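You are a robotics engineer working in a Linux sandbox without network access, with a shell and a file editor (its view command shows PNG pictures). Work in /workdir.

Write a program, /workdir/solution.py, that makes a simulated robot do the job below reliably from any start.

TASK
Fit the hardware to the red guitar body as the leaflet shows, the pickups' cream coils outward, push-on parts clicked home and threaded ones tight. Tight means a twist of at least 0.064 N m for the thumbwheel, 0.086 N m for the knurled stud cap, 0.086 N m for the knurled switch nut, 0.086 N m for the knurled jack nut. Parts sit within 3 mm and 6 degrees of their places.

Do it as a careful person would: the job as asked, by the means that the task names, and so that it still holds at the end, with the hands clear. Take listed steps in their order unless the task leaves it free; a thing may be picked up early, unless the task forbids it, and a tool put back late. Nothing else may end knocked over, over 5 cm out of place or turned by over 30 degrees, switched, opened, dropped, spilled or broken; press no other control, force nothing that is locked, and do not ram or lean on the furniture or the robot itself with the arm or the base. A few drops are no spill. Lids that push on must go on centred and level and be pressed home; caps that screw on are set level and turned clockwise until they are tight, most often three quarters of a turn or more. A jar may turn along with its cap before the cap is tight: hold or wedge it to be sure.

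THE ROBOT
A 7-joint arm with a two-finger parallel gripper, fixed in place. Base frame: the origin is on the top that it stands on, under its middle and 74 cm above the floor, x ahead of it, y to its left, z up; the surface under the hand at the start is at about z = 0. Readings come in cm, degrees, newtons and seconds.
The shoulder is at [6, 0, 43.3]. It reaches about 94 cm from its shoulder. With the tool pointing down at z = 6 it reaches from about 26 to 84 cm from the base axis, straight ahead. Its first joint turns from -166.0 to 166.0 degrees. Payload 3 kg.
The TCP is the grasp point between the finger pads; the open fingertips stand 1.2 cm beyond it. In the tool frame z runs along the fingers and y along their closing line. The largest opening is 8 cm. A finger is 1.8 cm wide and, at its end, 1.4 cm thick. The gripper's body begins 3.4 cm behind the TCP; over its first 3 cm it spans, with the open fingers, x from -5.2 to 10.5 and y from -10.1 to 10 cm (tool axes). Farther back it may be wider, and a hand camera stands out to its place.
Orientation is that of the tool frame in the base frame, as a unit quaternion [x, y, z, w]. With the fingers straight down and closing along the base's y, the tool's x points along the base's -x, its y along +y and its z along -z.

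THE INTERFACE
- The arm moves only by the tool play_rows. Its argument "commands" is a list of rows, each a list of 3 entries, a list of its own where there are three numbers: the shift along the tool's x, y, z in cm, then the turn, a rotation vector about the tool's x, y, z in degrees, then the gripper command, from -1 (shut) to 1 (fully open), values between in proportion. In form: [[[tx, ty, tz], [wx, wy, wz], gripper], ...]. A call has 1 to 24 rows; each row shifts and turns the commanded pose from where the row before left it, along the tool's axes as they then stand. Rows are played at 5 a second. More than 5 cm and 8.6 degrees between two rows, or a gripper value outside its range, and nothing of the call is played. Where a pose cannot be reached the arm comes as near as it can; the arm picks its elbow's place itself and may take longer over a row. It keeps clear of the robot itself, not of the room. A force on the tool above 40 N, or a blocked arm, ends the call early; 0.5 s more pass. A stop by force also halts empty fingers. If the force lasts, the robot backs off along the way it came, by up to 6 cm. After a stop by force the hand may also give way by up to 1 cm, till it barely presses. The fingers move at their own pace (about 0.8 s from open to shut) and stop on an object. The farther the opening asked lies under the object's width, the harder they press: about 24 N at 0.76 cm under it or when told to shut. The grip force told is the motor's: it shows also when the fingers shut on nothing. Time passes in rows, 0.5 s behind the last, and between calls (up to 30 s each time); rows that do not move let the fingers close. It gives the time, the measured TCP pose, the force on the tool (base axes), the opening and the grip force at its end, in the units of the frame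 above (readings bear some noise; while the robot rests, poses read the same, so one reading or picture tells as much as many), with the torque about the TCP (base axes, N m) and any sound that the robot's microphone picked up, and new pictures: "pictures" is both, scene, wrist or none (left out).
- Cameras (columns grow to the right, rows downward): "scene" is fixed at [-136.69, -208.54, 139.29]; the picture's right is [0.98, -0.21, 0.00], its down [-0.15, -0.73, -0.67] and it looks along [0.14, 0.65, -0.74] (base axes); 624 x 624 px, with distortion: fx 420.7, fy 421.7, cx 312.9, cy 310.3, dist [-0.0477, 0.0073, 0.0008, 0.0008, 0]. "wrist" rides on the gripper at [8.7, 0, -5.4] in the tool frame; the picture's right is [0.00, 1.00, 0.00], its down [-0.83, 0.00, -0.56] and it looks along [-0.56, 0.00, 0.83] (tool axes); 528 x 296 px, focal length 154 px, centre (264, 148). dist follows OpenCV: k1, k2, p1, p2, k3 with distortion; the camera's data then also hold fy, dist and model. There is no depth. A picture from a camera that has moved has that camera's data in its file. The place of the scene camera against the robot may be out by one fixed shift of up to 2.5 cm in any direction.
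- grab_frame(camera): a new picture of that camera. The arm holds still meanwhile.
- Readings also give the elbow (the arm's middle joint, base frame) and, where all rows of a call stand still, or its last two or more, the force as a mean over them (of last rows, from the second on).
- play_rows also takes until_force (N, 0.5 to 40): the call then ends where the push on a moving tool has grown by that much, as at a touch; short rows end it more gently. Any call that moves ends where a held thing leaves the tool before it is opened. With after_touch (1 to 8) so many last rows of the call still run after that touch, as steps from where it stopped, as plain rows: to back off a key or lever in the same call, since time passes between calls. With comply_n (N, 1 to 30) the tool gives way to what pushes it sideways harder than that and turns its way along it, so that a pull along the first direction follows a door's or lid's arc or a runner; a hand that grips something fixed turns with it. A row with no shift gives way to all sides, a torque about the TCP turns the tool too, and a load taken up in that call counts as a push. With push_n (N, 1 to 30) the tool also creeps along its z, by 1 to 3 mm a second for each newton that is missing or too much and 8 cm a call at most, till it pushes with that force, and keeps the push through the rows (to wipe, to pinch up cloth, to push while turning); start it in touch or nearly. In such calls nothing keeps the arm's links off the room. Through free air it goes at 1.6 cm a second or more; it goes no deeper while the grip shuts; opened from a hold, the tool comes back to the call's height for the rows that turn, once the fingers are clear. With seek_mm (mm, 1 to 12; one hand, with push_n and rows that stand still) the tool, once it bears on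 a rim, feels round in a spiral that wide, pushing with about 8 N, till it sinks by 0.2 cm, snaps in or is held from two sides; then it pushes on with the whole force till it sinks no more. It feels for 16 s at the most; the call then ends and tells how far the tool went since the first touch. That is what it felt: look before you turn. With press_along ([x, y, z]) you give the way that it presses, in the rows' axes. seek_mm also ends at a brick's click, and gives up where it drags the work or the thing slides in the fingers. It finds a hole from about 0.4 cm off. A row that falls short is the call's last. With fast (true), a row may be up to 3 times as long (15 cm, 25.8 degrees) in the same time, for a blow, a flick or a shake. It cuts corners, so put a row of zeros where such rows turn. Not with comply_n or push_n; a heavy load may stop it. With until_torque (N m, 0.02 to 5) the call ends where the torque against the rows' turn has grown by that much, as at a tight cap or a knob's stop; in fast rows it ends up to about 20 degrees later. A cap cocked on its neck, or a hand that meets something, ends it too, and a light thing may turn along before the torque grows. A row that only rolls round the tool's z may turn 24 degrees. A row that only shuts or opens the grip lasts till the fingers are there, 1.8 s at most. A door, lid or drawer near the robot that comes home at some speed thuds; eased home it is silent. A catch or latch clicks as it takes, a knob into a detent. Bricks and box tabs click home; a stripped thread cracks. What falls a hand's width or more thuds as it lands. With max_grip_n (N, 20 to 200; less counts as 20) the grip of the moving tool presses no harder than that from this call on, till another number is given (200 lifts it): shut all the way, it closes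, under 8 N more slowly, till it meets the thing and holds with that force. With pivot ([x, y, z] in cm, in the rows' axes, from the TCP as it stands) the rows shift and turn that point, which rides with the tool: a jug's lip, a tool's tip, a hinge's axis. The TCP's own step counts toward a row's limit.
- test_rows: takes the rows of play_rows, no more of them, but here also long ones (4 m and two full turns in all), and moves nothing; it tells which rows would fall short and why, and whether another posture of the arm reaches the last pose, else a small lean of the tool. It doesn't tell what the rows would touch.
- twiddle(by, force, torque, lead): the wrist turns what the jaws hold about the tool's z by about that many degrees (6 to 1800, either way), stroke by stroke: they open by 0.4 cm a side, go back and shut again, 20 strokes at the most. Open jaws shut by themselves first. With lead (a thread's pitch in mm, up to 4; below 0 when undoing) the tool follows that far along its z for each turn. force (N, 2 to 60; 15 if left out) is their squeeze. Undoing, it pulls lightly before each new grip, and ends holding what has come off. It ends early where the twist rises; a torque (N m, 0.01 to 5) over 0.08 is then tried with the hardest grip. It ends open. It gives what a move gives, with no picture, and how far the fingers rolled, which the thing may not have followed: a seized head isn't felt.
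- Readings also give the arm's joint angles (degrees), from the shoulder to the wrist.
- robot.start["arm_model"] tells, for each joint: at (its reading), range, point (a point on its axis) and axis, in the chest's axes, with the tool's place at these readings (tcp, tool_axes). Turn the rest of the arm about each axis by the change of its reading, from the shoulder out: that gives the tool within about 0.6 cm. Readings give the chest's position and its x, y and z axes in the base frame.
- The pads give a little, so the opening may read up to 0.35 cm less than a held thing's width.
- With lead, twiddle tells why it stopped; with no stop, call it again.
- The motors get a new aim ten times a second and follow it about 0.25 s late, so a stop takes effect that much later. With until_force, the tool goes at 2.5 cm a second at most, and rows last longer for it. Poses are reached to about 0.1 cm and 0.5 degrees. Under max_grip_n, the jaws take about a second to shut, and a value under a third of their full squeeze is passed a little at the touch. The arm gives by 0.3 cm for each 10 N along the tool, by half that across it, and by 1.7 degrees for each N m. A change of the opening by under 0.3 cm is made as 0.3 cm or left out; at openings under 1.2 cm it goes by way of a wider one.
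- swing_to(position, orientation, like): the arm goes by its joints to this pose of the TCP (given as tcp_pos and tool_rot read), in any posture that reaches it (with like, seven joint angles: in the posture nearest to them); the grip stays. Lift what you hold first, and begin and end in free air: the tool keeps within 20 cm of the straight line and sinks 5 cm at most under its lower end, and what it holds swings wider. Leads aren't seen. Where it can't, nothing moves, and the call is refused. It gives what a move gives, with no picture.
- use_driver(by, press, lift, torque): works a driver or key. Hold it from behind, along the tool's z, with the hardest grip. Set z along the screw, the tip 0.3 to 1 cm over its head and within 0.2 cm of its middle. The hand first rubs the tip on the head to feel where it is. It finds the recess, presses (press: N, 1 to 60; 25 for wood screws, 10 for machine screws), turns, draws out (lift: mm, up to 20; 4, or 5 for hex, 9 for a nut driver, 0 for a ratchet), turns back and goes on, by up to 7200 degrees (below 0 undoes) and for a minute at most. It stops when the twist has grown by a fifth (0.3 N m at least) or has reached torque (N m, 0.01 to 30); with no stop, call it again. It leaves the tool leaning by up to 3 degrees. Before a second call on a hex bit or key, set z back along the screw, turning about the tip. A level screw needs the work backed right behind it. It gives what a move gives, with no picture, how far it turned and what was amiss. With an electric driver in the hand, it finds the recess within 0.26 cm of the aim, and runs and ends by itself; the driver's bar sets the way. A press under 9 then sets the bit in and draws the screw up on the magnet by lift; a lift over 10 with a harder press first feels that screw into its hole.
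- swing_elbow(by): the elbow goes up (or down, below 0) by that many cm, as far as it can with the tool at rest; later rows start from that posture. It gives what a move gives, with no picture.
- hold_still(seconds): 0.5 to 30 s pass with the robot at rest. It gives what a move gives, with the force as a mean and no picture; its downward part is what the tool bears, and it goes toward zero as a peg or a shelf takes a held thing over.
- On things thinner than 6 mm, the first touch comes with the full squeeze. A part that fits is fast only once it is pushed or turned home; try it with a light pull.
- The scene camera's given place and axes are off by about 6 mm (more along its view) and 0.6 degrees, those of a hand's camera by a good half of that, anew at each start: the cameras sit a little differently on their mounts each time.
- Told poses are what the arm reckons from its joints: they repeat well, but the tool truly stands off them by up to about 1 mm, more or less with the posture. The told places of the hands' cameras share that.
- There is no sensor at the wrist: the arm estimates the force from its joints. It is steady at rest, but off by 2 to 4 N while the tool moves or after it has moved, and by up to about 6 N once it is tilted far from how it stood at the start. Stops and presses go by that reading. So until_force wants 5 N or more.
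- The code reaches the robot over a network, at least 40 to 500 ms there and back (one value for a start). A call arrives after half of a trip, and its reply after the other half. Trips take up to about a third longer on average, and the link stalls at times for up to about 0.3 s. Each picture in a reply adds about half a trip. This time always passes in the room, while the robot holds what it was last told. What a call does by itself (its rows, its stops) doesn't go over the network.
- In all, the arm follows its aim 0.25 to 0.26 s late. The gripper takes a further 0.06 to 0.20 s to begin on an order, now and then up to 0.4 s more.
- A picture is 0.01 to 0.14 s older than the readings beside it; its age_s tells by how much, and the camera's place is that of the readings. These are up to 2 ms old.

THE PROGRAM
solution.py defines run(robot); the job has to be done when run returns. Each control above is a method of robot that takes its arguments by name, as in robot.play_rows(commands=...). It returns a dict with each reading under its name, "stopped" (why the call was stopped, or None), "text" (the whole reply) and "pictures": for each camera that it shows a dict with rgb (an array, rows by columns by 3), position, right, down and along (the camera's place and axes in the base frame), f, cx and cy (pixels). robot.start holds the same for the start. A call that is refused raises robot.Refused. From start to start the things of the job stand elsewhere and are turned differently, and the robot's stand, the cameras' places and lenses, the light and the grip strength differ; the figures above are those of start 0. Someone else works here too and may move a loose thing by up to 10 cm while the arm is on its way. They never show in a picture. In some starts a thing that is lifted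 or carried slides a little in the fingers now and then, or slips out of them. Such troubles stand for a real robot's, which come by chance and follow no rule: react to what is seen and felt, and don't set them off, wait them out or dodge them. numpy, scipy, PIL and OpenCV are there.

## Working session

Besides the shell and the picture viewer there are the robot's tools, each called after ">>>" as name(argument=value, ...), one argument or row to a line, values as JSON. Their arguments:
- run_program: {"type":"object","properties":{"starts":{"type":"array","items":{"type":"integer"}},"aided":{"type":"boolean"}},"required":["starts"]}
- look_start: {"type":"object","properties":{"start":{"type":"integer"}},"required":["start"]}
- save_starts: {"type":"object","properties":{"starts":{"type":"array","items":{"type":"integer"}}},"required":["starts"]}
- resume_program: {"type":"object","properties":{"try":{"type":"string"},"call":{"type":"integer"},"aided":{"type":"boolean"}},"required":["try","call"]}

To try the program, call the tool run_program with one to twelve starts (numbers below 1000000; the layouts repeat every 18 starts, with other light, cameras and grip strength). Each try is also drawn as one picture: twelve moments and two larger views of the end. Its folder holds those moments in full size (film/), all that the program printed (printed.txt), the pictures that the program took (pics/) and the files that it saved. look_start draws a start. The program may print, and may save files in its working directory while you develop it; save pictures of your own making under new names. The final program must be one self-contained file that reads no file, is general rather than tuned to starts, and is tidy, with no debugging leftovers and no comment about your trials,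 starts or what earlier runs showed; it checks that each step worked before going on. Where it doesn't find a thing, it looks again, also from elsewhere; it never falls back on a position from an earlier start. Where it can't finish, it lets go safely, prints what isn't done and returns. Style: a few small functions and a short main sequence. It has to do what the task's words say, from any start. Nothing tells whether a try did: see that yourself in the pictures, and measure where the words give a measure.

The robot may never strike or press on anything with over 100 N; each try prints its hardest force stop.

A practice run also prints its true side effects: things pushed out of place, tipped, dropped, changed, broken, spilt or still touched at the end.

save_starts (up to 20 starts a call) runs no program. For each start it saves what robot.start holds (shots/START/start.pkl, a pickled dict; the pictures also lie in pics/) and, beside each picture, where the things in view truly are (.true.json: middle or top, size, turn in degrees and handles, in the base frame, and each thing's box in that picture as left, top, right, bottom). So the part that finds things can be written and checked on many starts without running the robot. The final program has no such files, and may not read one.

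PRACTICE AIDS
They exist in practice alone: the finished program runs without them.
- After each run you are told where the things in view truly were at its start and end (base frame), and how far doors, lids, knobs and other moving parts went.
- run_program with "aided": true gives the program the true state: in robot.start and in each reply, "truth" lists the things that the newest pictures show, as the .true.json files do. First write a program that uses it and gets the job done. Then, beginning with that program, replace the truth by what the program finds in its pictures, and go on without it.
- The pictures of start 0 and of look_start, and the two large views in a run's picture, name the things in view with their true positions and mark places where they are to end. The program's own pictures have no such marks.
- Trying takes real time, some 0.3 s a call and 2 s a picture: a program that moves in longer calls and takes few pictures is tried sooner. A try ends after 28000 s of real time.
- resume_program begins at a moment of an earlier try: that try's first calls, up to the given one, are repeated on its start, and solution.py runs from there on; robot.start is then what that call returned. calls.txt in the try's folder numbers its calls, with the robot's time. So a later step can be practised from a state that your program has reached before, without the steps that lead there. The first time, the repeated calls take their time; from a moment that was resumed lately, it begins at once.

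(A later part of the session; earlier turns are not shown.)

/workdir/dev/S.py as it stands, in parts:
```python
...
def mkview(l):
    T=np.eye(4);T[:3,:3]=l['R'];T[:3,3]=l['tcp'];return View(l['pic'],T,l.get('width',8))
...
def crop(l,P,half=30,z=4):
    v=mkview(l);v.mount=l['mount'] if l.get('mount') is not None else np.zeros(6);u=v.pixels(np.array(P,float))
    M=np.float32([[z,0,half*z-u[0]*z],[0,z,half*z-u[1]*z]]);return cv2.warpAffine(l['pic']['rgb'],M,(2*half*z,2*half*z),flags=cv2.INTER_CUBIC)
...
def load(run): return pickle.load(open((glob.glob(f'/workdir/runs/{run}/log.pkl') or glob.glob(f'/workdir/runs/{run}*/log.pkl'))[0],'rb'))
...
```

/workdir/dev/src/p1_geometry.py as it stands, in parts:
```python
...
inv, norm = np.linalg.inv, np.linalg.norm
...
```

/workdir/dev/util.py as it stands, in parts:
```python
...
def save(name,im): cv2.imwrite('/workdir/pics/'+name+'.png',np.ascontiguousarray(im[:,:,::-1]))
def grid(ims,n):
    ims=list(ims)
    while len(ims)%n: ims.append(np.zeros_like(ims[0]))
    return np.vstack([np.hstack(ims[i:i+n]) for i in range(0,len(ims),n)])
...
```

```bash
cd /workdir/dev; cat f.sh; awk '/==== step 2 /{p=1} /==== step 4 /{n++} p&&n<2' ../runs/043_start57/dbg.txt | grep -v "swing_to\|^found" | cut -c1-230 | sed 's/ q \[[^]]*\]//' | grep -v "pic [0-9]*$" | head -150
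```

```text
#!/bin/bash
sed 's/ spread \[[^]]*\]//; s/stops so far.*//; s/stopped in row/row/; s/the force on the tool changed.*/F/; s/the twist at the wrist rose.*for/TORQ/; s/play_rows/rows/; s/fingers rolled/rolled/; s/ tilt 0$//' | cut -c1-${1:-190}
==== step 2 tailpiece call 240 real 594
  . 241 t642.5 play_rows 3 {'max_grip_n': 200} [26.6   6.13 12.37] F [0.2, -0.1, -1.4] w 7.89 g 0.1  
  . 244 t648.3 play_rows 1  [ 3.04 32.85  7.83] F [-1.4, -0.5, 2.1] w 7.89 g 0.0  
again tailpiece 1 1.23 support 0.44 moved [0.06 0.08 0.  ]  | off [0.   0.17] foot 0.00 yaw -1.1 tilt 0
plan tailpiece 6.0 False [ 3.25 32.92  1.34] [-0.  0. -1.] 7.9
  . 247 t651.8 play_rows 2  [ 3.28 32.9   4.29] F [-0.2, -0.3, 0.5] w 7.89 g 0.1  
again tailpiece 1 1.2 support 0.44 moved [0.31 0.04 0.  ]  | off [0.31 0.21] foot 0.00 yaw 1.5 tilt 0
plan tailpiece 5.9 False [ 3.43 32.96  1.34] [-0.  0. -1.] 7.9
  . 250 t655.1 play_rows 1  [ 3.4  33.05  4.32] F [1.5, -0.6, 1.3] w 7.89 g 0.1  
again tailpiece 1 1.26 support 0.48 moved [-0.24  0.03  0.  ]  | off [0.07 0.24] foot 0.00 yaw 1.4 tilt 0
plan tailpiece 5.9 False [ 3.2  33.    1.34] [-0.  0. -1.] 7.9
  . 253 t658.5 play_rows 1  [ 3.23 32.95  4.37] F [0.3, 0.4, 0.5] w 7.89 g 0.0  
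again tailpiece 1 1.23 support 0.44 moved [ 0.01 -0.02  0.  ]  | off [0.08 0.22] foot 0.00 yaw 1.2 tilt 0
  . 256 t661.5 play_rows 1  [ 3.12 32.97  4.37] F [-0.6, 0.3, 0.4] w 7.89 g 0.0  
  . 257 t662.6 play_rows 1  [ 3.23 33.03  4.35] F [-0.9, -0.1, 0.9] w 7.89 g 0.1  
  . 258 t665.0 play_rows 8 {'until_force': 8} [ 3.28 33.01  1.27] F [0.9, 0.8, 1.4] w 7.89 g 0.1  
  . 259 t667.2 play_rows 3 {'max_grip_n': 200} [ 3.26 32.98  1.29] F [-0.4, 1.1, -0.6] w 1.68 g 30.8  
held 1 [-0.01 -0.03  0.  ] [0.  0.  0.3] support 0.48 | off [0.09 0.05] foot 0.00 yaw 0.2 tilt 0
  . 262 t670.9 play_rows 5  [ 3.18 33.03  4.39] F [0.8, -0.2, -1.0] w 1.68 g 30.5  
  . 263 t672.2 play_rows 2  [ 3.21 32.98  9.82] F [0.1, -0.9, -1.2] w 1.68 g 30.9  
  . 265 t676.8 play_rows 2  [ 3.97 44.05  4.43] F [-0.2, -0.5, -0.3] w 1.68 g 31.0  
  . 266 t681.8 play_rows 21 {'until_force': 6} [ 4.01 44.06  1.33] F [-0.3, 0.9, 4.7] w 1.68 g 31.0  
  . 267 t683.5 play_rows 3 {'max_grip_n': 200} [ 3.98 44.07  1.28] F [-2.6, 0.0, 2.3] w 2.76 g 0.0  
  . 268 t685.1 play_rows 4  [ 4.01 43.96  4.32] F [-0.5, 0.8, -1.0] w 2.76 g 0.1  
  . 269 t686.5 play_rows 3 {'max_grip_n': 200} [ 4.01 43.95  4.3 ] F [-0.4, 0.8, -0.9] w 2.76 g 0.1  
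  . 270 t687.8 play_rows 2  [ 4.   43.89  9.75] F [-0.1, 0.9, 0.4] w 2.76 g 0.0  
  . 272 t693.5 play_rows 1  [ 4.   44.01  7.94] F [-0.4, 0.4, -1.3] w 2.76 g 0.1  
again tailpiece 1 1.37 support 0.51 moved [-0.11 -0.02  0.  ]  | off [-0.02  0.06] foot 0.00 yaw -0.2 tilt 0
plan tailpiece 5.5 True [ 3.88 43.96  1.35] [ 0.  0. -1.] 2.8
  . 275 t696.8 play_rows 2  [ 3.94 43.94  4.34] F [-0.4, 1.0, 1.2] w 2.76 g 0.1  
again tailpiece 1 1.32 support 0.52 moved [ 0.03 -0.03  0.  ]  | off [0.01 0.03] foot 0.00 yaw -0.4 tilt 0
  . 278 t699.8 play_rows 1  [ 3.83 44.06  4.37] F [0.0, -0.6, 0.8] w 2.76 g 0.0  
  . 279 t700.8 play_rows 1  [ 3.94 43.92  4.36] F [0.5, 0.2, -0.2] w 2.76 g 0.1  
  . 280 t702.2 play_rows 1  [ 3.83 44.01  4.36] F [-0.5, -0.7, 0.0] w 2.76 g 0.1  
  . 281 t703.2 play_rows 1  [ 3.85 43.99  4.35] F [-0.4, -0.7, -0.2] w 2.76 g 0.0  
  . 282 t705.6 play_rows 8 {'until_force': 8} [ 3.88 43.88  1.3 ] F [0.5, -1.4, 1.5] w 2.76 g 0.1  
  . 283 t707.4 play_rows 3 {'max_grip_n': 200} [ 3.88 43.87  1.29] F [0.5, -1.2, 1.6] w 1.68 g 31.0  
held 1 [0. 0. 0.] [ 0.    0.   -0.03] support 0.56 | off [-0.08  0.04] foot -0.00 yaw 0.0 tilt 0
  . 286 t711.1 play_rows 5  [ 3.92 44.02  4.33] F [-0.4, 0.0, -1.1] w 1.68 g 30.9  
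  . 287 t712.6 play_rows 2  [ 3.89 44.02  9.8 ] F [0.0, 1.3, -2.0] w 0.0 g 24.1 stopped in row 2: the held thing left the tool; the commanded pose is now the measured one 
TROUBLE the tailpiece slipped out of the fingers
==== step 2 tailpiece call 287 real 635
  . 288 t714.2 play_rows 3 {'max_grip_n': 200} [ 3.89 44.02  9.79] F [0.0, 1.3, -1.9] w 0.81 g 0.1  
  . 289 t716.2 play_rows 6 {'until_force': 15} [ 3.89 43.99 12.82] F [0.2, 1.5, -0.6] w 0.81 g 0.0  
  . 290 t718.1 play_rows 3 {'max_grip_n': 200} [ 3.89 44.01 12.82] F [0.2, 1.2, -0.7] w 2.79 g 0.1  
body [-0.02  0.07] 0.04 [-0.    0.09  0.02] support 0.83
seated tailpiece [-0.1   0.21  0.13] -5.2 support 0.28 like 0.06 | off [ 29.49 -35.33] foot 4.60 yaw -53.3 tilt 180
  . 295 t727.0 play_rows 3 {'max_grip_n': 200} [30.59 10.38 12.45] F [-0.3, 0.7, 0.0] w 7.95 g 0.2  
  . 316 t758.0 play_rows 1  [-12.02 -28.79  20.67] F [-0.2, -0.4, -0.6] w 7.95 g 0.0  
  . 341 t798.0 play_rows 3  [48.77 47.6  16.72] F [-0.8, -0.2, -1.6] w 7.95 g 0.0  
  . 344 t802.4 play_rows 3  [42.23 40.15 16.64] F [0.7, 1.1, 1.1] w 7.95 g 0.0  
  . 347 t809.3 play_rows 5  [ 45.84 -34.13  16.76] F [0.8, 0.2, 0.1] w 7.95 g 0.1  

survey [-0.13 -0.12 -0.18  0.14  0.35  0.21] 18 18 body [29.88 -0.02] -93.2 boards [array([ 38.01, -33.47]), array([44.99, 37.17])]
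  . 356 t848.2 play_rows 7  [ 14.88 -37.98  16.7 ] F [1.0, 0.5, 0.2] w 7.95 g 0.1  
  . 360 t857.3 play_rows 1  [ 1.08 45.92  7.  ] F [0.9, 0.6, 1.1] w 7.95 g 0.0  
  . 363 t862.0 play_rows 10  [ 1.05 45.95  6.99] F [0.0, 0.0, -0.3] w 7.95 g 0.0  
  . 366 t864.9 play_rows 1  [ 1.05 45.87  9.71] F [-0.5, 0.9, 0.1] w 7.95 g 0.0  
  . 368 t869.0 play_rows 1  [ 1.06 45.86  7.  ] F [0.8, -0.8, 1.8] w 7.95 g 0.2  
  . 371 t873.5 play_rows 9  [ 1.07 45.9   7.  ] F [0.1, -0.3, 0.5] w 7.95 g 0.1  
  . 374 t876.5 play_rows 1  [ 1.03 45.88  9.69] F [0.1, -0.8, -0.2] w 7.95 g 0.1  
  . 376 t884.8 play_rows 1  [ 1.09 45.94  7.01] F [-0.1, 0.5, 1.5] w 7.95 g 0.1  
again tailpiece 5 1.12 support 0.34 moved [-0.05 -0.11  0.  ]  | off [-0.1  -0.02] foot 0.00 yaw -0.3 tilt 180
aslant 0.96 support 0.39 [ 1.12 45.89  0.57] [-0.08  0.06  0.99] | off [-0.03  0.13] foot 0.57 yaw -0.3 tilt 180
  . 379 t889.5 play_rows 3 {'max_grip_n': 200} [ 1.07 45.91  6.96] F [-0.4, 1.1, 0.9] w 2.76 g 0.1  
  . 380 t890.6 play_rows 1  [ 1.08 45.82  9.78] F [0.6, 0.1, -1.0] w 2.76 g 0.0  
  . 382 t897.5 play_rows 1  [ 1.   45.73  7.82] F [1.6, 1.9, 0.3] w 2.76 g 0.0  
again tailpiece 1 1.26 support 0.39 moved [-0.33 -0.35  0.  ]  | off [-0.43 -0.36] foot 0.00 yaw 0.3 tilt 180
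plan tailpiece 5.5 True [ 0.67 45.44  1.35] [-0. -0. -1.] 2.8
  . 385 t900.8 play_rows 2  [ 0.7  45.54  4.4 ] F [0.6, -0.1, -0.5] w 2.76 g 0.0  
again tailpiece 1 1.32 support 0.41 moved [-0.19 -0.21  0.  ]  | off [-0.62 -0.57] foot 0.00 yaw 0.2 tilt 180
plan tailpiece 5.5 True [ 0.48 45.23  1.35] [-0. -0. -1.] 2.8
  . 388 t903.8 play_rows 1  [ 0.52 45.16  4.26] F [-0.4, 0.1, 0.4] w 2.76 g 0.1  
again tailpiece 1 1.3 support 0.41 moved [0.   0.01 0.  ]  | off [-0.62 -0.56] foot 0.00 yaw 0.3 tilt 180
  . 391 t906.8 play_rows 1  [ 0.37 45.2   4.4 ] F [-0.5, -0.6, -0.6] w 2.76 g 0.1  
  . 392 t907.8 play_rows 1  [ 0.55 45.3   4.38] F [-1.1, 0.7, -0.4] w 2.76 g 0.1  
  . 393 t908.8 play_rows 1  [ 0.52 45.19  4.25] F [-0.8, 1.2, 0.4] w 2.76 g 0.1  
  . 394 t909.9 play_rows 1  [ 0.4  45.2   4.38] F [0.3, -0.8, -0.4] w 2.76 g 0.1  
  . 395 t912.3 play_rows 8 {'until_force': 8} [ 0.54 45.26  1.32] F [0.0, 1.0, 2.0] w 2.76 g 0.1  
  . 396 t914.1 play_rows 3 {'max_grip_n': 200} [ 0.53 45.26  1.34] F [0.1, 1.0, 2.2] w 1.68 g 31.1  
held 1 [-0.34  0.02  0.  ] [-0.    0.   -0.15] support 0.21 | off [-0.84 -0.83] foot 0.00 yaw 0.2 tilt 180
  . 399 t917.8 play_rows 5  [ 0.53 45.18  4.36] F [0.0, -0.4, -1.6] w 1.68 g 31.3  
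  . 400 t919.1 play_rows 2  [ 0.53 45.19  9.87] F [-0.6, -0.2, -0.7] w 1.68 g 31.3  
  . 403 t924.8 play_rows 1  [30.49 10.51  8.56] F [1.0, 1.1, -0.5] w 1.68 g 31.1  
held 3 [-0.01 -0.01  0.18] [-0.   -0.43 -0.39] support 0.39 | off [-0.85  0.08] foot 0.13 yaw 0.4 tilt 180
body [ 0.11 -0.03] 0.0 [ 0.03  0.06 -0.12] support 0.86
  . 406 t927.8 play_rows 1  [30.59 10.46  8.65] F [0.1, -0.5, -0.2] w 1.68 g 31.1  
  . 407 t928.8 play_rows 1  [30.66 10.4   8.58] F [-1.0, 0.3, 0.6] w 1.68 g 31.1  
  . 408 t930.0 play_rows 1  [30.58 10.44  8.68] F [-0.1, 1.1, -0.9] w 1.68 g 31.3  
  . 409 t933.8 play_rows 23 {'until_force': 6} [30.63 10.44  6.8 ] F [1.0, 0.0, 1.2] w 1.68 g 31.2 stopped in row 15: the force on the tool changed by as much as was asked; the commanded pose
touch tailpiece True False [-0.01  0.    0.86]
  . 410 t951.2 play_rows 3 {'push_n': 9, 'seek_mm': 3} [30.62 10.62  6.76] F [-0.9, 2.1, 8.1] w 1.68 g 31.1  the tool went since the first touch: [0.0, 0.2, -0.04]
sought [-0.02  0.18  0.82]
  . 411 t952.4 play_rows 2  [30.59 10.39  8.43] F [1.5, 0.7, -1.6] w 1.68 g 31.0  
  . 412 t953.4 play_rows 1  [30.55 10.49  8.67] F [0.7, 1.4, -0.4] w 1.68 g 30.7  
held 3 [ 0.01 -0.01  0.3 ] [ 0.    0.58 -0.08] support 0.33 | off [-0.8   0.08] foot 0.22 yaw 0.5 tilt 180
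body [ 0.07 -0.03] -0.0 [ 0.05  0.06 -0.09] support 0.85
  . 415 t956.4 play_rows 1  [30.64 10.36  8.64] F [-0.6, 2.0, 0.5] w 1.68 g 30.8  
  . 416 t957.5 play_rows 1  [30.75 10.46  8.73] F [-0.5, -0.3, 0.8] w 1.68 g 31.2  
  . 417 t958.6 play_rows 1  [30.66 10.35  8.55] F [0.1, 0.2, 0.6] w 1.68 g 31.8  
  . 418 t962.4 play_rows 22 {'until_force': 6} [30.7  10.43  6.77] F [-1.3, -1.2, 5.4] w 1.68 g 31.2 stopped in row 15: the force on the tool changed by as much as was asked; the commanded po
touch tailpiece True False [-0.    0.02  0.83]
  . 419 t979.6 play_rows 3 {'push_n': 9, 'seek_mm': 3} [30.76 10.5   6.71] F [-2.1, 2.4, 8.2] w 1.68 g 31.3  the tool went since the first touch: [0.09, 0.09, -0.05]
sought [0.06 0.09 0.77]
  . 420 t980.9 play_rows 2  [30.68 10.35  8.48] F [-0.8, -0.7, 0.2] w 1.68 g 30.5  
  . 421 t981.9 play_rows 1  [30.57 10.5   8.67] F [-0.6, -0.8, -1.6] w 1.68 g 31.1  
held 3 [-0.06  0.01  0.1 ] [ 0.   -2.56 -0.88] support 0.29 | off [-0.83  0.11] foot 0.01 yaw 0.4 tilt 179
body [ 0.13 -0.03] 0.01 [ 0.02  0.05 -0.29] support 0.83
  . 424 t984.9 play_rows 1  [30.82 10.45  8.61] F [-0.3, 0.1, -0.8] w 1.68 g 31.2  
  . 425 t986.0 play_rows 1  [30.81 10.32  8.73] F [1.2, 1.2, -0.6] w 1.68 g 30.8  
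  . 426 t987.0 play_rows 1  [30.82 10.43  8.55] F [-0.4, -0.8, 0.2] w 1.68 g 30.8  
  . 427 t990.7 play_rows 22 {'until_force': 6} [30.81 10.44  6.71] F [-1.2, 0.2, 1.0] w 1.68 g 30.9 stopped in row 14: the force on the tool changed by as much as was asked; the commanded pos
touch tailpiece True False [-0.03  0.05  0.77]
  . 428 t1008.1 play_rows 3 {'push_n': 9, 'seek_mm': 3} [30.86 10.41  6.67] F [0.2, 0.4, 3.4] w 1.68 g 31.1  the tool went since the first touch: [0.05, -0.04, -0.04]
sought [0.02 0.02 0.73]
  . 429 t1009.4 play_rows 2  [30.82 10.31  8.48] F [-0.3, -0.6, -1.9] w 1.68 g 30.7  
TROUBLE the tailpiece does not go onto its seat
==== step 2 tailpiece call 429 real 843
  . 430 t1011.4 play_rows 1  [30.82 10.27  9.8 ] F [0.9, 0.2, -2.4] w 1.68 g 30.8  
  . 433 t1017.2 play_rows 2  [ 7.09 44.02  4.33] F [-0.7, -0.2, 1.3] w 1.68 g 31.2  
  . 434 t1022.0 play_rows 20 {'until_force': 6} [ 7.08 43.92  1.39] F [-0.4, 1.3, -0.1] w 1.68 g 31.1  
  . 435 t1023.7 play_rows 3 {'max_grip_n': 200} [ 7.08 43.92  1.39] F [-0.3, 1.4, 0.8] w 2.76 g 0.1  
  . 436 t1025.1 play_rows 3  [ 7.01 44.    4.23] F [-0.5, 0.9, -0.2] w 2.76 g 0.1  
  . 437 t1027.2 play_rows 6 {'until_force': 15} [ 7.04 44.01  7.29] F [-0.6, 0.7, -0.8] w 2.76 g 0.0  
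  . 438 t1028.7 play_rows 3 {'max_grip_n': 200} [ 7.04 44.02  7.28] F [-0.4, 0.7, -0.7] w 2.76 g 0.1  
  . 439 t1029.8 play_rows 1  [ 6.94 43.93  9.72] F [0.7, 1.0, 0.0] w 2.76 g 0.0  
body [ 0.12 -0.01] 0.03 [ 0.03  0.08 -0.18] support 0.83
seated tailpiece [-0.06  0.16  0.07] -2.0 support 0.22 like 0.05 | off [ 23.4  -32.72] foot 4.60 yaw 55.1 tilt 180
  . 444 t1038.8 play_rows 3 {'max_grip_n': 200} [30.73 10.4  12.44] F [-0.1, 0.4, 1.9] w 8.01 g 0.0  
  . 465 t1071.1 play_rows 1  [ -7.25 -31.24  20.68] F [0.5, -1.6, 0.2] w 8.01 g 0.0  
  . 496 t1119.1 play_rows 6  [34.86 17.94 16.81] F [0.3, -0.3, 0.2] w 8.01 g 0.1  
  . 499 t1126.4 play_rows 3  [ 52.94 -43.82  16.86] F [1.0, -0.1, 0.1] w 8.01 g 0.2  
  . 502 t1130.3 play_rows 6  [ 43.84 -36.06  16.71] F [1.6, -0.4, -0.1] w 8.01 g 0.0  

survey [-0.13 -0.12 -0.18  0.14  0.35  0.21] 20 18 body [30.08 -0.1 ] -93.9 boards [array([ 37.99, -33.48]), array([45.02, 37.15])]
  . 511 t1168.1 play_rows 3  [  3.67 -47.02  16.84] F [0.3, -0.4, 0.9] w 8.01 g 0.0  
  . 516 t1180.8 play_rows 2  [ 7.49 43.17  9.71] F [-0.2, -1.2, 0.4] w 8.01 g 0.2  
  . 517 t1181.8 play_rows 1  [ 7.4  43.12  7.05] F [-1.1, 0.0, 0.2] w 8.01 g 0.0  
  . 520 t1187.5 play_rows 10  [ 7.43 43.11  7.01] F [-0.7, 0.0, 0.2] w 8.01 g 0.0  
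  . 523 t1190.4 play_rows 1  [ 7.36 43.09  9.67] F [-0.2, -0.5, -1.0] w 8.01 g 0.0  
  . 525 t1194.7 play_rows 1  [ 7.49 43.17  7.02] F [1.2, 0.4, -0.2] w 8.01 g 0.0  
  . 528 t1199.4 play_rows 10  [ 7.46 43.11  7.06] F [0.0, -0.7, 0.4] w 8.01 g 0.0  
  . 531 t1202.3 play_rows 1  [ 7.4  43.    9.69] F [0.7, -0.9, -0.6] w 8.01 g 0.0  
  . 533 t1210.6 play_rows 1  [ 7.52 43.1   7.03] F [0.1, 0.7, 1.5] w 8.01 g 0.1  
again tailpiece 5 1.13 support 0.33 moved [0.04 0.17 0.  ]  | off [-0.02  0.16] foot 0.00 yaw -0.1 tilt 180
aslant 1.07 support 0.45 [ 7.5  43.22  0.56] [ 0. -0.  1.] | off [0.   0.12] foot 0.56 yaw -0.2 tilt 180
  . 536 t1215.6 play_rows 3 {'max_grip_n': 200} [ 7.51 43.08  7.04] F [0.2, 0.8, 1.2] w 2.85 g 0.1  
  . 537 t1216.7 play_rows 1  [ 7.48 43.01  9.69] F [1.1, -0.4, -0.9] w 2.85 g 0.0  
  . 539 t1221.3 play_rows 1  [ 7.52 43.21  8.46] F [0.4, -0.3, 0.7] w 2.85 g 0.1  
again tailpiece 1 1.54 support 0.64 moved [-0.02  0.03  0.  ]  | off [-0.02  0.15] foot 0.56 yaw -0.3 tilt 180
```

```bash
cd /workdir/dev; cat t32.py; python t32.py 035 036 037 038 039 040 041 043 2>&1 | cut -c1-220 | tail -50
```

```text
# every slip: where the hand was, what it did, and where the part came to lie
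from S import *
import sys,re
np.set_printoptions(precision=1,suppress=True,linewidth=200)
for r in [r for p in sys.argv[1:] for r in runs(p)]:
    try: L=load(r);lines=open(f'/workdir/runs/{r}/dbg.txt').read().split('\n')
    except Exception: continue
    for i,x in enumerate(lines):
        if x.startswith('TROUBLE') and 'slipped' in x:
            name=x[12:x.index(' slipped')];kind=BYNAME[name]
            calls=[y for y in lines[:i] if re.match(r'  \. \d',y)][-2:]
            pic=int([y for y in lines[:i] if y.startswith('  . pic')][-1].split()[-1])
            c=[re.match(r'  \. (\d+) t([\d.]+) (\w+) (\d*) ?(\{.*?\})? *\[(.*?)\] F.* w ([\d.]+)',y) for y in calls]
            tp=[l for l in L[:pic+1] if l['by'][-1] in('take','see_load','approach')][-1]
            tt=float([re.match(r'  \. \d+ t([\d.]+)',y)[1] for y in lines[:lines.index(f'  . pic {[k for k,l in enumerate(L) if l is tp][0]}')] if re.match(r'  \. \d',y)][-1])
            before=[np.array(t['centre']) for l in L[:pic+1] for t in l['truth'] if NAMES.get(t['name']) is kind]
            after=[(t['centre'],t.get('tilt')) for l in L[pic+1:pic+32] for t in l['truth'] if NAMES.get(t['name']) is kind and not l['load'] and min([norm(b-t['centre']) for b in before],default=9)>.25]
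            print(r[:3],r[9:],name,f"+{float(c[1][2])-tt:.1f}s",c[1][3],c[1][4],np.array(c[0][6].split(),float),'->',np.array(c[1][6].split(),float),'lies',after[:1])
035 11 pickup +9.8s play_rows 5 [ 38.4 -32.4   2.6] -> [ 38.4 -32.5   4.9] lies [([33.1, 17.3, 4.1], 0)]
035 11 control plate +11.9s swing_to  [43.8 49.7  9.6] -> [40.3 42.6  8.8] lies [([37.5, 45.7, 1.2], 8)]
035 12 stud cap +6.5s play_rows 5 [15.  45.2  1.7] -> [15.  45.2  4.5] lies [([37.1, 22.9, 6.3], 0)]
035 12 pickup ring +12.8s swing_to  [ 44.1 -25.7   9.9] -> [45.9 -3.8  9.3] lies [([43.4, -0.7, 4.6], 0)]
035 12 black knob +14.7s swing_to  [39.9 -6.3 13.4] -> [41.1  0.9 13.4] lies [([41.0, -0.8, 5.0], 4)]
035 13 bridge +10.6s swing_to  [-0.8 36.3  9.9] -> [12.1 34.8  9.8] lies [([9.6, 35.6, 0.7], 0)]
035 13 pickup +8.8s play_rows 5 [ 17.6 -26.8   2.6] -> [ 17.7 -26.8   5. ] lies [([31.4, 3.3, 4.1], 0)]
035 15 bridge +9.2s swing_to  [ 7.8 39.3 10. ] -> [19.3 35.5  9.9] lies [([18.0, 36.5, 0.7], 0)]
035 15 black knob +12.0s swing_to  [ 27.8 -27.5   9.8] -> [37.1 -4.1  9.7] lies [([36.9, -5.3, 4.9], 0)]
038 11 pickup +5.3s swing_to  [ 38.4 -32.5  11.2] -> [ 38.4 -32.5  11.2] lies [([39.0, -32.4, 1.2], 0)]
039 27 switch tip +5.8s swing_to  [ 21.9 -31.    9.9] -> [ 22.8 -33.    8.8] lies [([19.6, -37.8, 0.5], 85)]
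039 32 switch tip +7.0s swing_to  [ -2.1 -40.6  10.1] -> [ 17.2 -35.9   9.6] lies [([18.8, -38.1, 1.3], 85)]
040 20 pickup +2.5s play_rows 5 [ 35.9 -40.4   2.6] -> [ 35.9 -40.3   5.4] lies []
040 20 pickup ring +15.2s play_rows 16 [34.6 11.9  8.8] -> [34.6 11.9  6.4] lies [([30.6, 11.9, 4.7], 0)]
040 20 jack plate +2.5s play_rows 5 [33.3 40.3  2.8] -> [33.2 40.3  5.7] lies [([37.3, 26.9, 4.3], 0)]
040 33 black knob +4.6s swing_to  [ 15.2 -36.7  10.3] -> [ 33.5 -25.1  10.4] lies [([31.9, -27.5, 1.5], 0)]
040 34 black knob +7.1s swing_to  [ 50.1 -24.7  20.8] -> [ 44.8 -11.   14.9] lies [([53.4, -28.8, 1.2], 90)]
040 39 switch tip +42.2s play_rows 9 [ 31.4 -15.3   7.5] -> [ 31.5 -15.4   7.1] lies [([22.9, 1.8, 4.7], 85)]
040 42 stud cap +7.2s swing_to  [20.2 17.  10. ] -> [22.5 25.2  9.7] lies [([25.1, 23.4, 0.6], 180)]
043 57 tailpiece +5.2s play_rows 2 [ 3.9 44.   4.3] -> [ 3.9 44.   9.8] lies [([1.1, 45.8, 0.7], 180)]
043 58 pickup ring +2.2s play_rows 5 [ 44.8 -33.9   3.3] -> [ 44.7 -33.8   6.1] lies []
043 58 pickup ring +5.6s swing_to  [ 39.2 -35.8  10. ] -> [ 51.3 -29.8  19.6] lies [([51.2, -27.7, 0.4], 0)]
043 58 pickup ring +4.2s play_rows 2 [ 53.8 -30.6   4.5] -> [ 53.8 -30.6  10. ] lies [([50.3, -26.9, 0.4], 0)]
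043 59 black knob +6.9s swing_to  [ 20.5 -26.1  10.4] -> [ 25.8 -26.7  11.2] lies [([24.6, -27.6, 0.7], 0)]
043 62 bridge +4.0s play_rows 2 [62.1 24.1  4.3] -> [62.  24.   9.9] lies [([62.7, 23.9, 0.6], 90)]
```

```bash
cd /workdir/dev; awk '/==== step 5 /{p=1} /==== step 6 /{p=0} p' ../runs/043_start62/dbg.txt | grep -v "swing_to\|^found" | sed 's/ q \[[^]]*\]//' | grep -v "pic [0-9]*$" | grep -v "^  \..*play_rows [0-9]*  \[" | ./f.sh 170 | head -70
```

```text
==== step 5 bridge call 399 real 818
  . 400 t899.3 rows 3 {'max_grip_n': 200} [35.11 -5.   13.82] F [0.3, 2.2, 0.6] w 2.26 g 0.1  
again bridge 1 1.6 support 0.7 moved [0.1  0.05 0.  ]  | off [-0.   -0.05] foot 0.00 yaw -0.1
plan bridge 4.9 True [62.1  24.05  1.35] [-0.  0. -1.] 2.3
again bridge 1 1.56 support 0.66 moved [-0.03  0.06  0.  ]  | off [-0.03  0.01] foot 0.00 yaw -0.3
  . 413 t914.1 rows 8 {'until_force': 8} [62.08 24.08  1.4 ] F [1.1, 1.2, 0.8] w 2.26 g 0.2  
  . 414 t915.7 rows 3 {'max_grip_n': 200} [62.09 24.08  1.4 ] F [0.9, 0.9, 0.6] w 1.17 g 28.3  
held 1 [-0.11 -0.01  0.  ] [-0.   -0.   -0.09] support 0.62 | off [-0.03  0.06] foot 0.00 yaw -0.4
TROUBLE the bridge slipped out of the fingers
==== step 5 bridge call 418 real 829
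  . 419 t921.3 rows 3 {'max_grip_n': 200} [62.05 24.04  9.89] F [1.9, 2.2, 0.7] w 0.81 g 0.1  
  . 420 t923.0 rows 6 {'until_force': 15} [62.04 24.09 12.85] F [0.6, 2.5, 0.6] w 0.81 g 0.1  
  . 421 t924.4 rows 3 {'max_grip_n': 200} [62.03 24.09 12.84] F [0.6, 2.5, 0.6] w 2.29 g 0.1  
body [ 0.03 -0.01] 0.03 [-0.02  0.07 -0.03] support 0.74
seated bridge [ 0.03 -0.04  0.04] -0.2 support 0.15 like 0.14 
  . 426 t930.9 rows 3 {'max_grip_n': 200} [ 34.52 -11.12  12.95] F [1.1, 2.0, 0.3] w 8.01 g 0.0  
reroute

survey [-0.32 -0.06  0.41 -0.18 -0.2  -0.01] 19 15 body [ 30.19 -15.15] -137.0 boards [array([ 11.23, -45.47]), array([59.  ,  5.25])]
again bridge 5 1.15 support 0.36 moved [0.02 0.05 0.  ]  | off [-0.08  0.15] foot 0.00 yaw -0.6 tilt 90
aslant 1.19 support 0.35 [62.45 24.08  0.18] [ 0.27 -0.07  0.96] | off [-0.08  0.14] foot 0.18 yaw -0.6 tilt 90
  . 518 t1084.9 rows 3 {'max_grip_n': 200} [62.67 24.    7.03] F [1.6, 1.3, 1.2] w 2.26 g 0.0  
again bridge 1 1.17 support 0.27 moved [0.1  0.07 0.  ]  | off [0.02 0.22] foot 0.00 yaw -0.8 tilt 90
plan bridge 4.8 True [62.72 24.12  1.35] [ 0.  0. -1.] 2.3
again bridge 1 1.0 support 0.27 moved [ 0.08 -0.01  0.  ]  | off [0.1 0.2] foot 0.00 yaw -2.8 tilt 90
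  . 531 t1099.7 rows 8 {'until_force': 8} [62.69 24.14  1.28] F [1.0, 0.4, 1.2] w 2.26 g 0.0  
  . 532 t1101.1 rows 3 {'max_grip_n': 200} [62.69 24.14  1.28] F [1.1, 0.4, 1.5] w 1.25 g 28.6  
held 1 [ 0.01 -0.04  0.  ] [0.   0.   0.51] support 0.18 | off [-0.05  0.22] foot -0.00 yaw -1.1 tilt 90
held 3 [ 0.04  0.   -0.01] [-0.    1.82  1.14] support 0.22 | off [ 0.08 -0.07] foot 0.00 yaw -1.2 tilt 91
body [0.04 0.01] 0.01 [0.03 0.04 0.02] support 0.76
  . 545 t1116.1 rows 19 {'until_force': 6} [ 34.55 -11.06   7.48] F [0.3, 0.8, 0.8] w 1.25 g 27.9 row 9: F
touch bridge True False [-0.01  0.06  1.1 ]
  . 546 t1120.1 rows 3 {'push_n': 9, 'seek_mm': 3} [ 34.78 -10.98   6.38] F [0.2, 0.9, 3.4] w 1.25 g 28.5 row 3: it sank and bears again, or is held from two sides; the c
sought [ 0.22  0.14 -0.  ]
  . 547 t1121.5 rows 3 {'push_n': 5} [ 34.79 -10.99   6.38] F [-0.1, 0.7, 7.0] w 1.25 g 27.7  
pressed 0 [ 0.23  0.13 -0.  ]
  . 548 t1122.9 rows 3 {'max_grip_n': 200} [ 34.83 -11.01   6.29] F [0.9, 0.0, 1.3] w 2.26 g 0.0  
body [-0.   -0.01] 0.01 [-0.    0.05 -0.06] support 0.77
seated bridge [-0.05  0.18 -0.02] 0.0 support 0.36 like 0.52 | off [-0.15 -0.21] foot 0.00 yaw -0.0 tilt 90
check 0.0
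```

```bash
cd /workdir/dev; cat x_tumble.py; cat > t37.py <<'E'
from S import *
ims=[]
for run,name in (('043_start57','tailpiece'),('043_start62','saddle bridge')):
    L=load(run); n=0
    for i,l in enumerate(L):
        ts=[t for t in l['truth'] if t['name']==name and t.get('tilt',0)>45]
        if ts and 'inspect' in l['by'] and n<5:
            ims.append(crop(l,ts[0]['centre'],65,2)); n+=1
    print(ts and ts[0])
L=load('043_start56')
for l in L:
    if l['step'] in (2,5,6) and l['by'][-1]=='approach' and len(ims)<15:
        name={2:'tailpiece',5:'saddle bridge',6:'pickup'}[l['step']]
        v=mkview(l); t=min([t for t in l['truth'] if t['name']==name],key=lambda t:norm(np.array(t['centre'])-l['tcp']))
        ims.append(crop(l,t['centre'],65,2))
save('a',grid(ims,5))
E
python t37.py
```

```text
def tumble(f, thing, as_kind):
    arm, scene = f.arm, f.scene
    scene.handled.clear(); f.inspect(thing) if not thing.kind.righted else None
    thing.kind = as_kind
    plan = plan_righting(scene, thing)
    arm.open(plan.take.opening); f.travel(plan.take.hover, plan.take.joints)
    f.take(plan); f.put_down(plan.place)
    return scene.loose[-1]
def run(robot):
    f = Fitter(robot); _D['fitter'] = f
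    f.survey(); f.calibrate(); _D['states'][0] = _pack(f)
    for kind, seat in (STEPS[3], STEPS[16], STEPS[17]):
        try:
            thing = max((t for t in f.scene.loose if t.kind is kind), key=lambda t: -abs(from_axis(t.pose[:3, 3]) - 48))
            tumble(f, thing, TUMBLES[kind.name][2])
        except Trouble as t: dbg('TROUBLE', t); f.let_go()
    f.scene.handled = set(TUMBLES); f.failures = 1
    f.survey()
    for kind, seat in (STEPS[3], STEPS[16], STEPS[17]):
        dbg('==== righting', kind.name)
        for attempt in range(3):
            try:
                for _ in range(6):
                    plan = f.approach(kind, seat)
                    if not plan.thing.kind.righted: break
                    f.take(plan); f.put_down(plan.place)
                break
            except Trouble as t: dbg('TROUBLE', t); f.let_go(); f.survey()
{'name': 'tailpiece', 'centre': [30.8, 10.4, 5.2], 'size': [10.0, 1.7, 1.4], 'yaw': -4.0, 'tilt': 174, 'foot_top_z': [4.0, 6.4]}
{'name': 'saddle bridge', 'centre': [34.6, -10.9, 5.7], 'size': [8.6, 1.2, 1.3], 'yaw': 133.0, 'tilt': 90, 'foot_top_z': [5.1, 6.3]}
```

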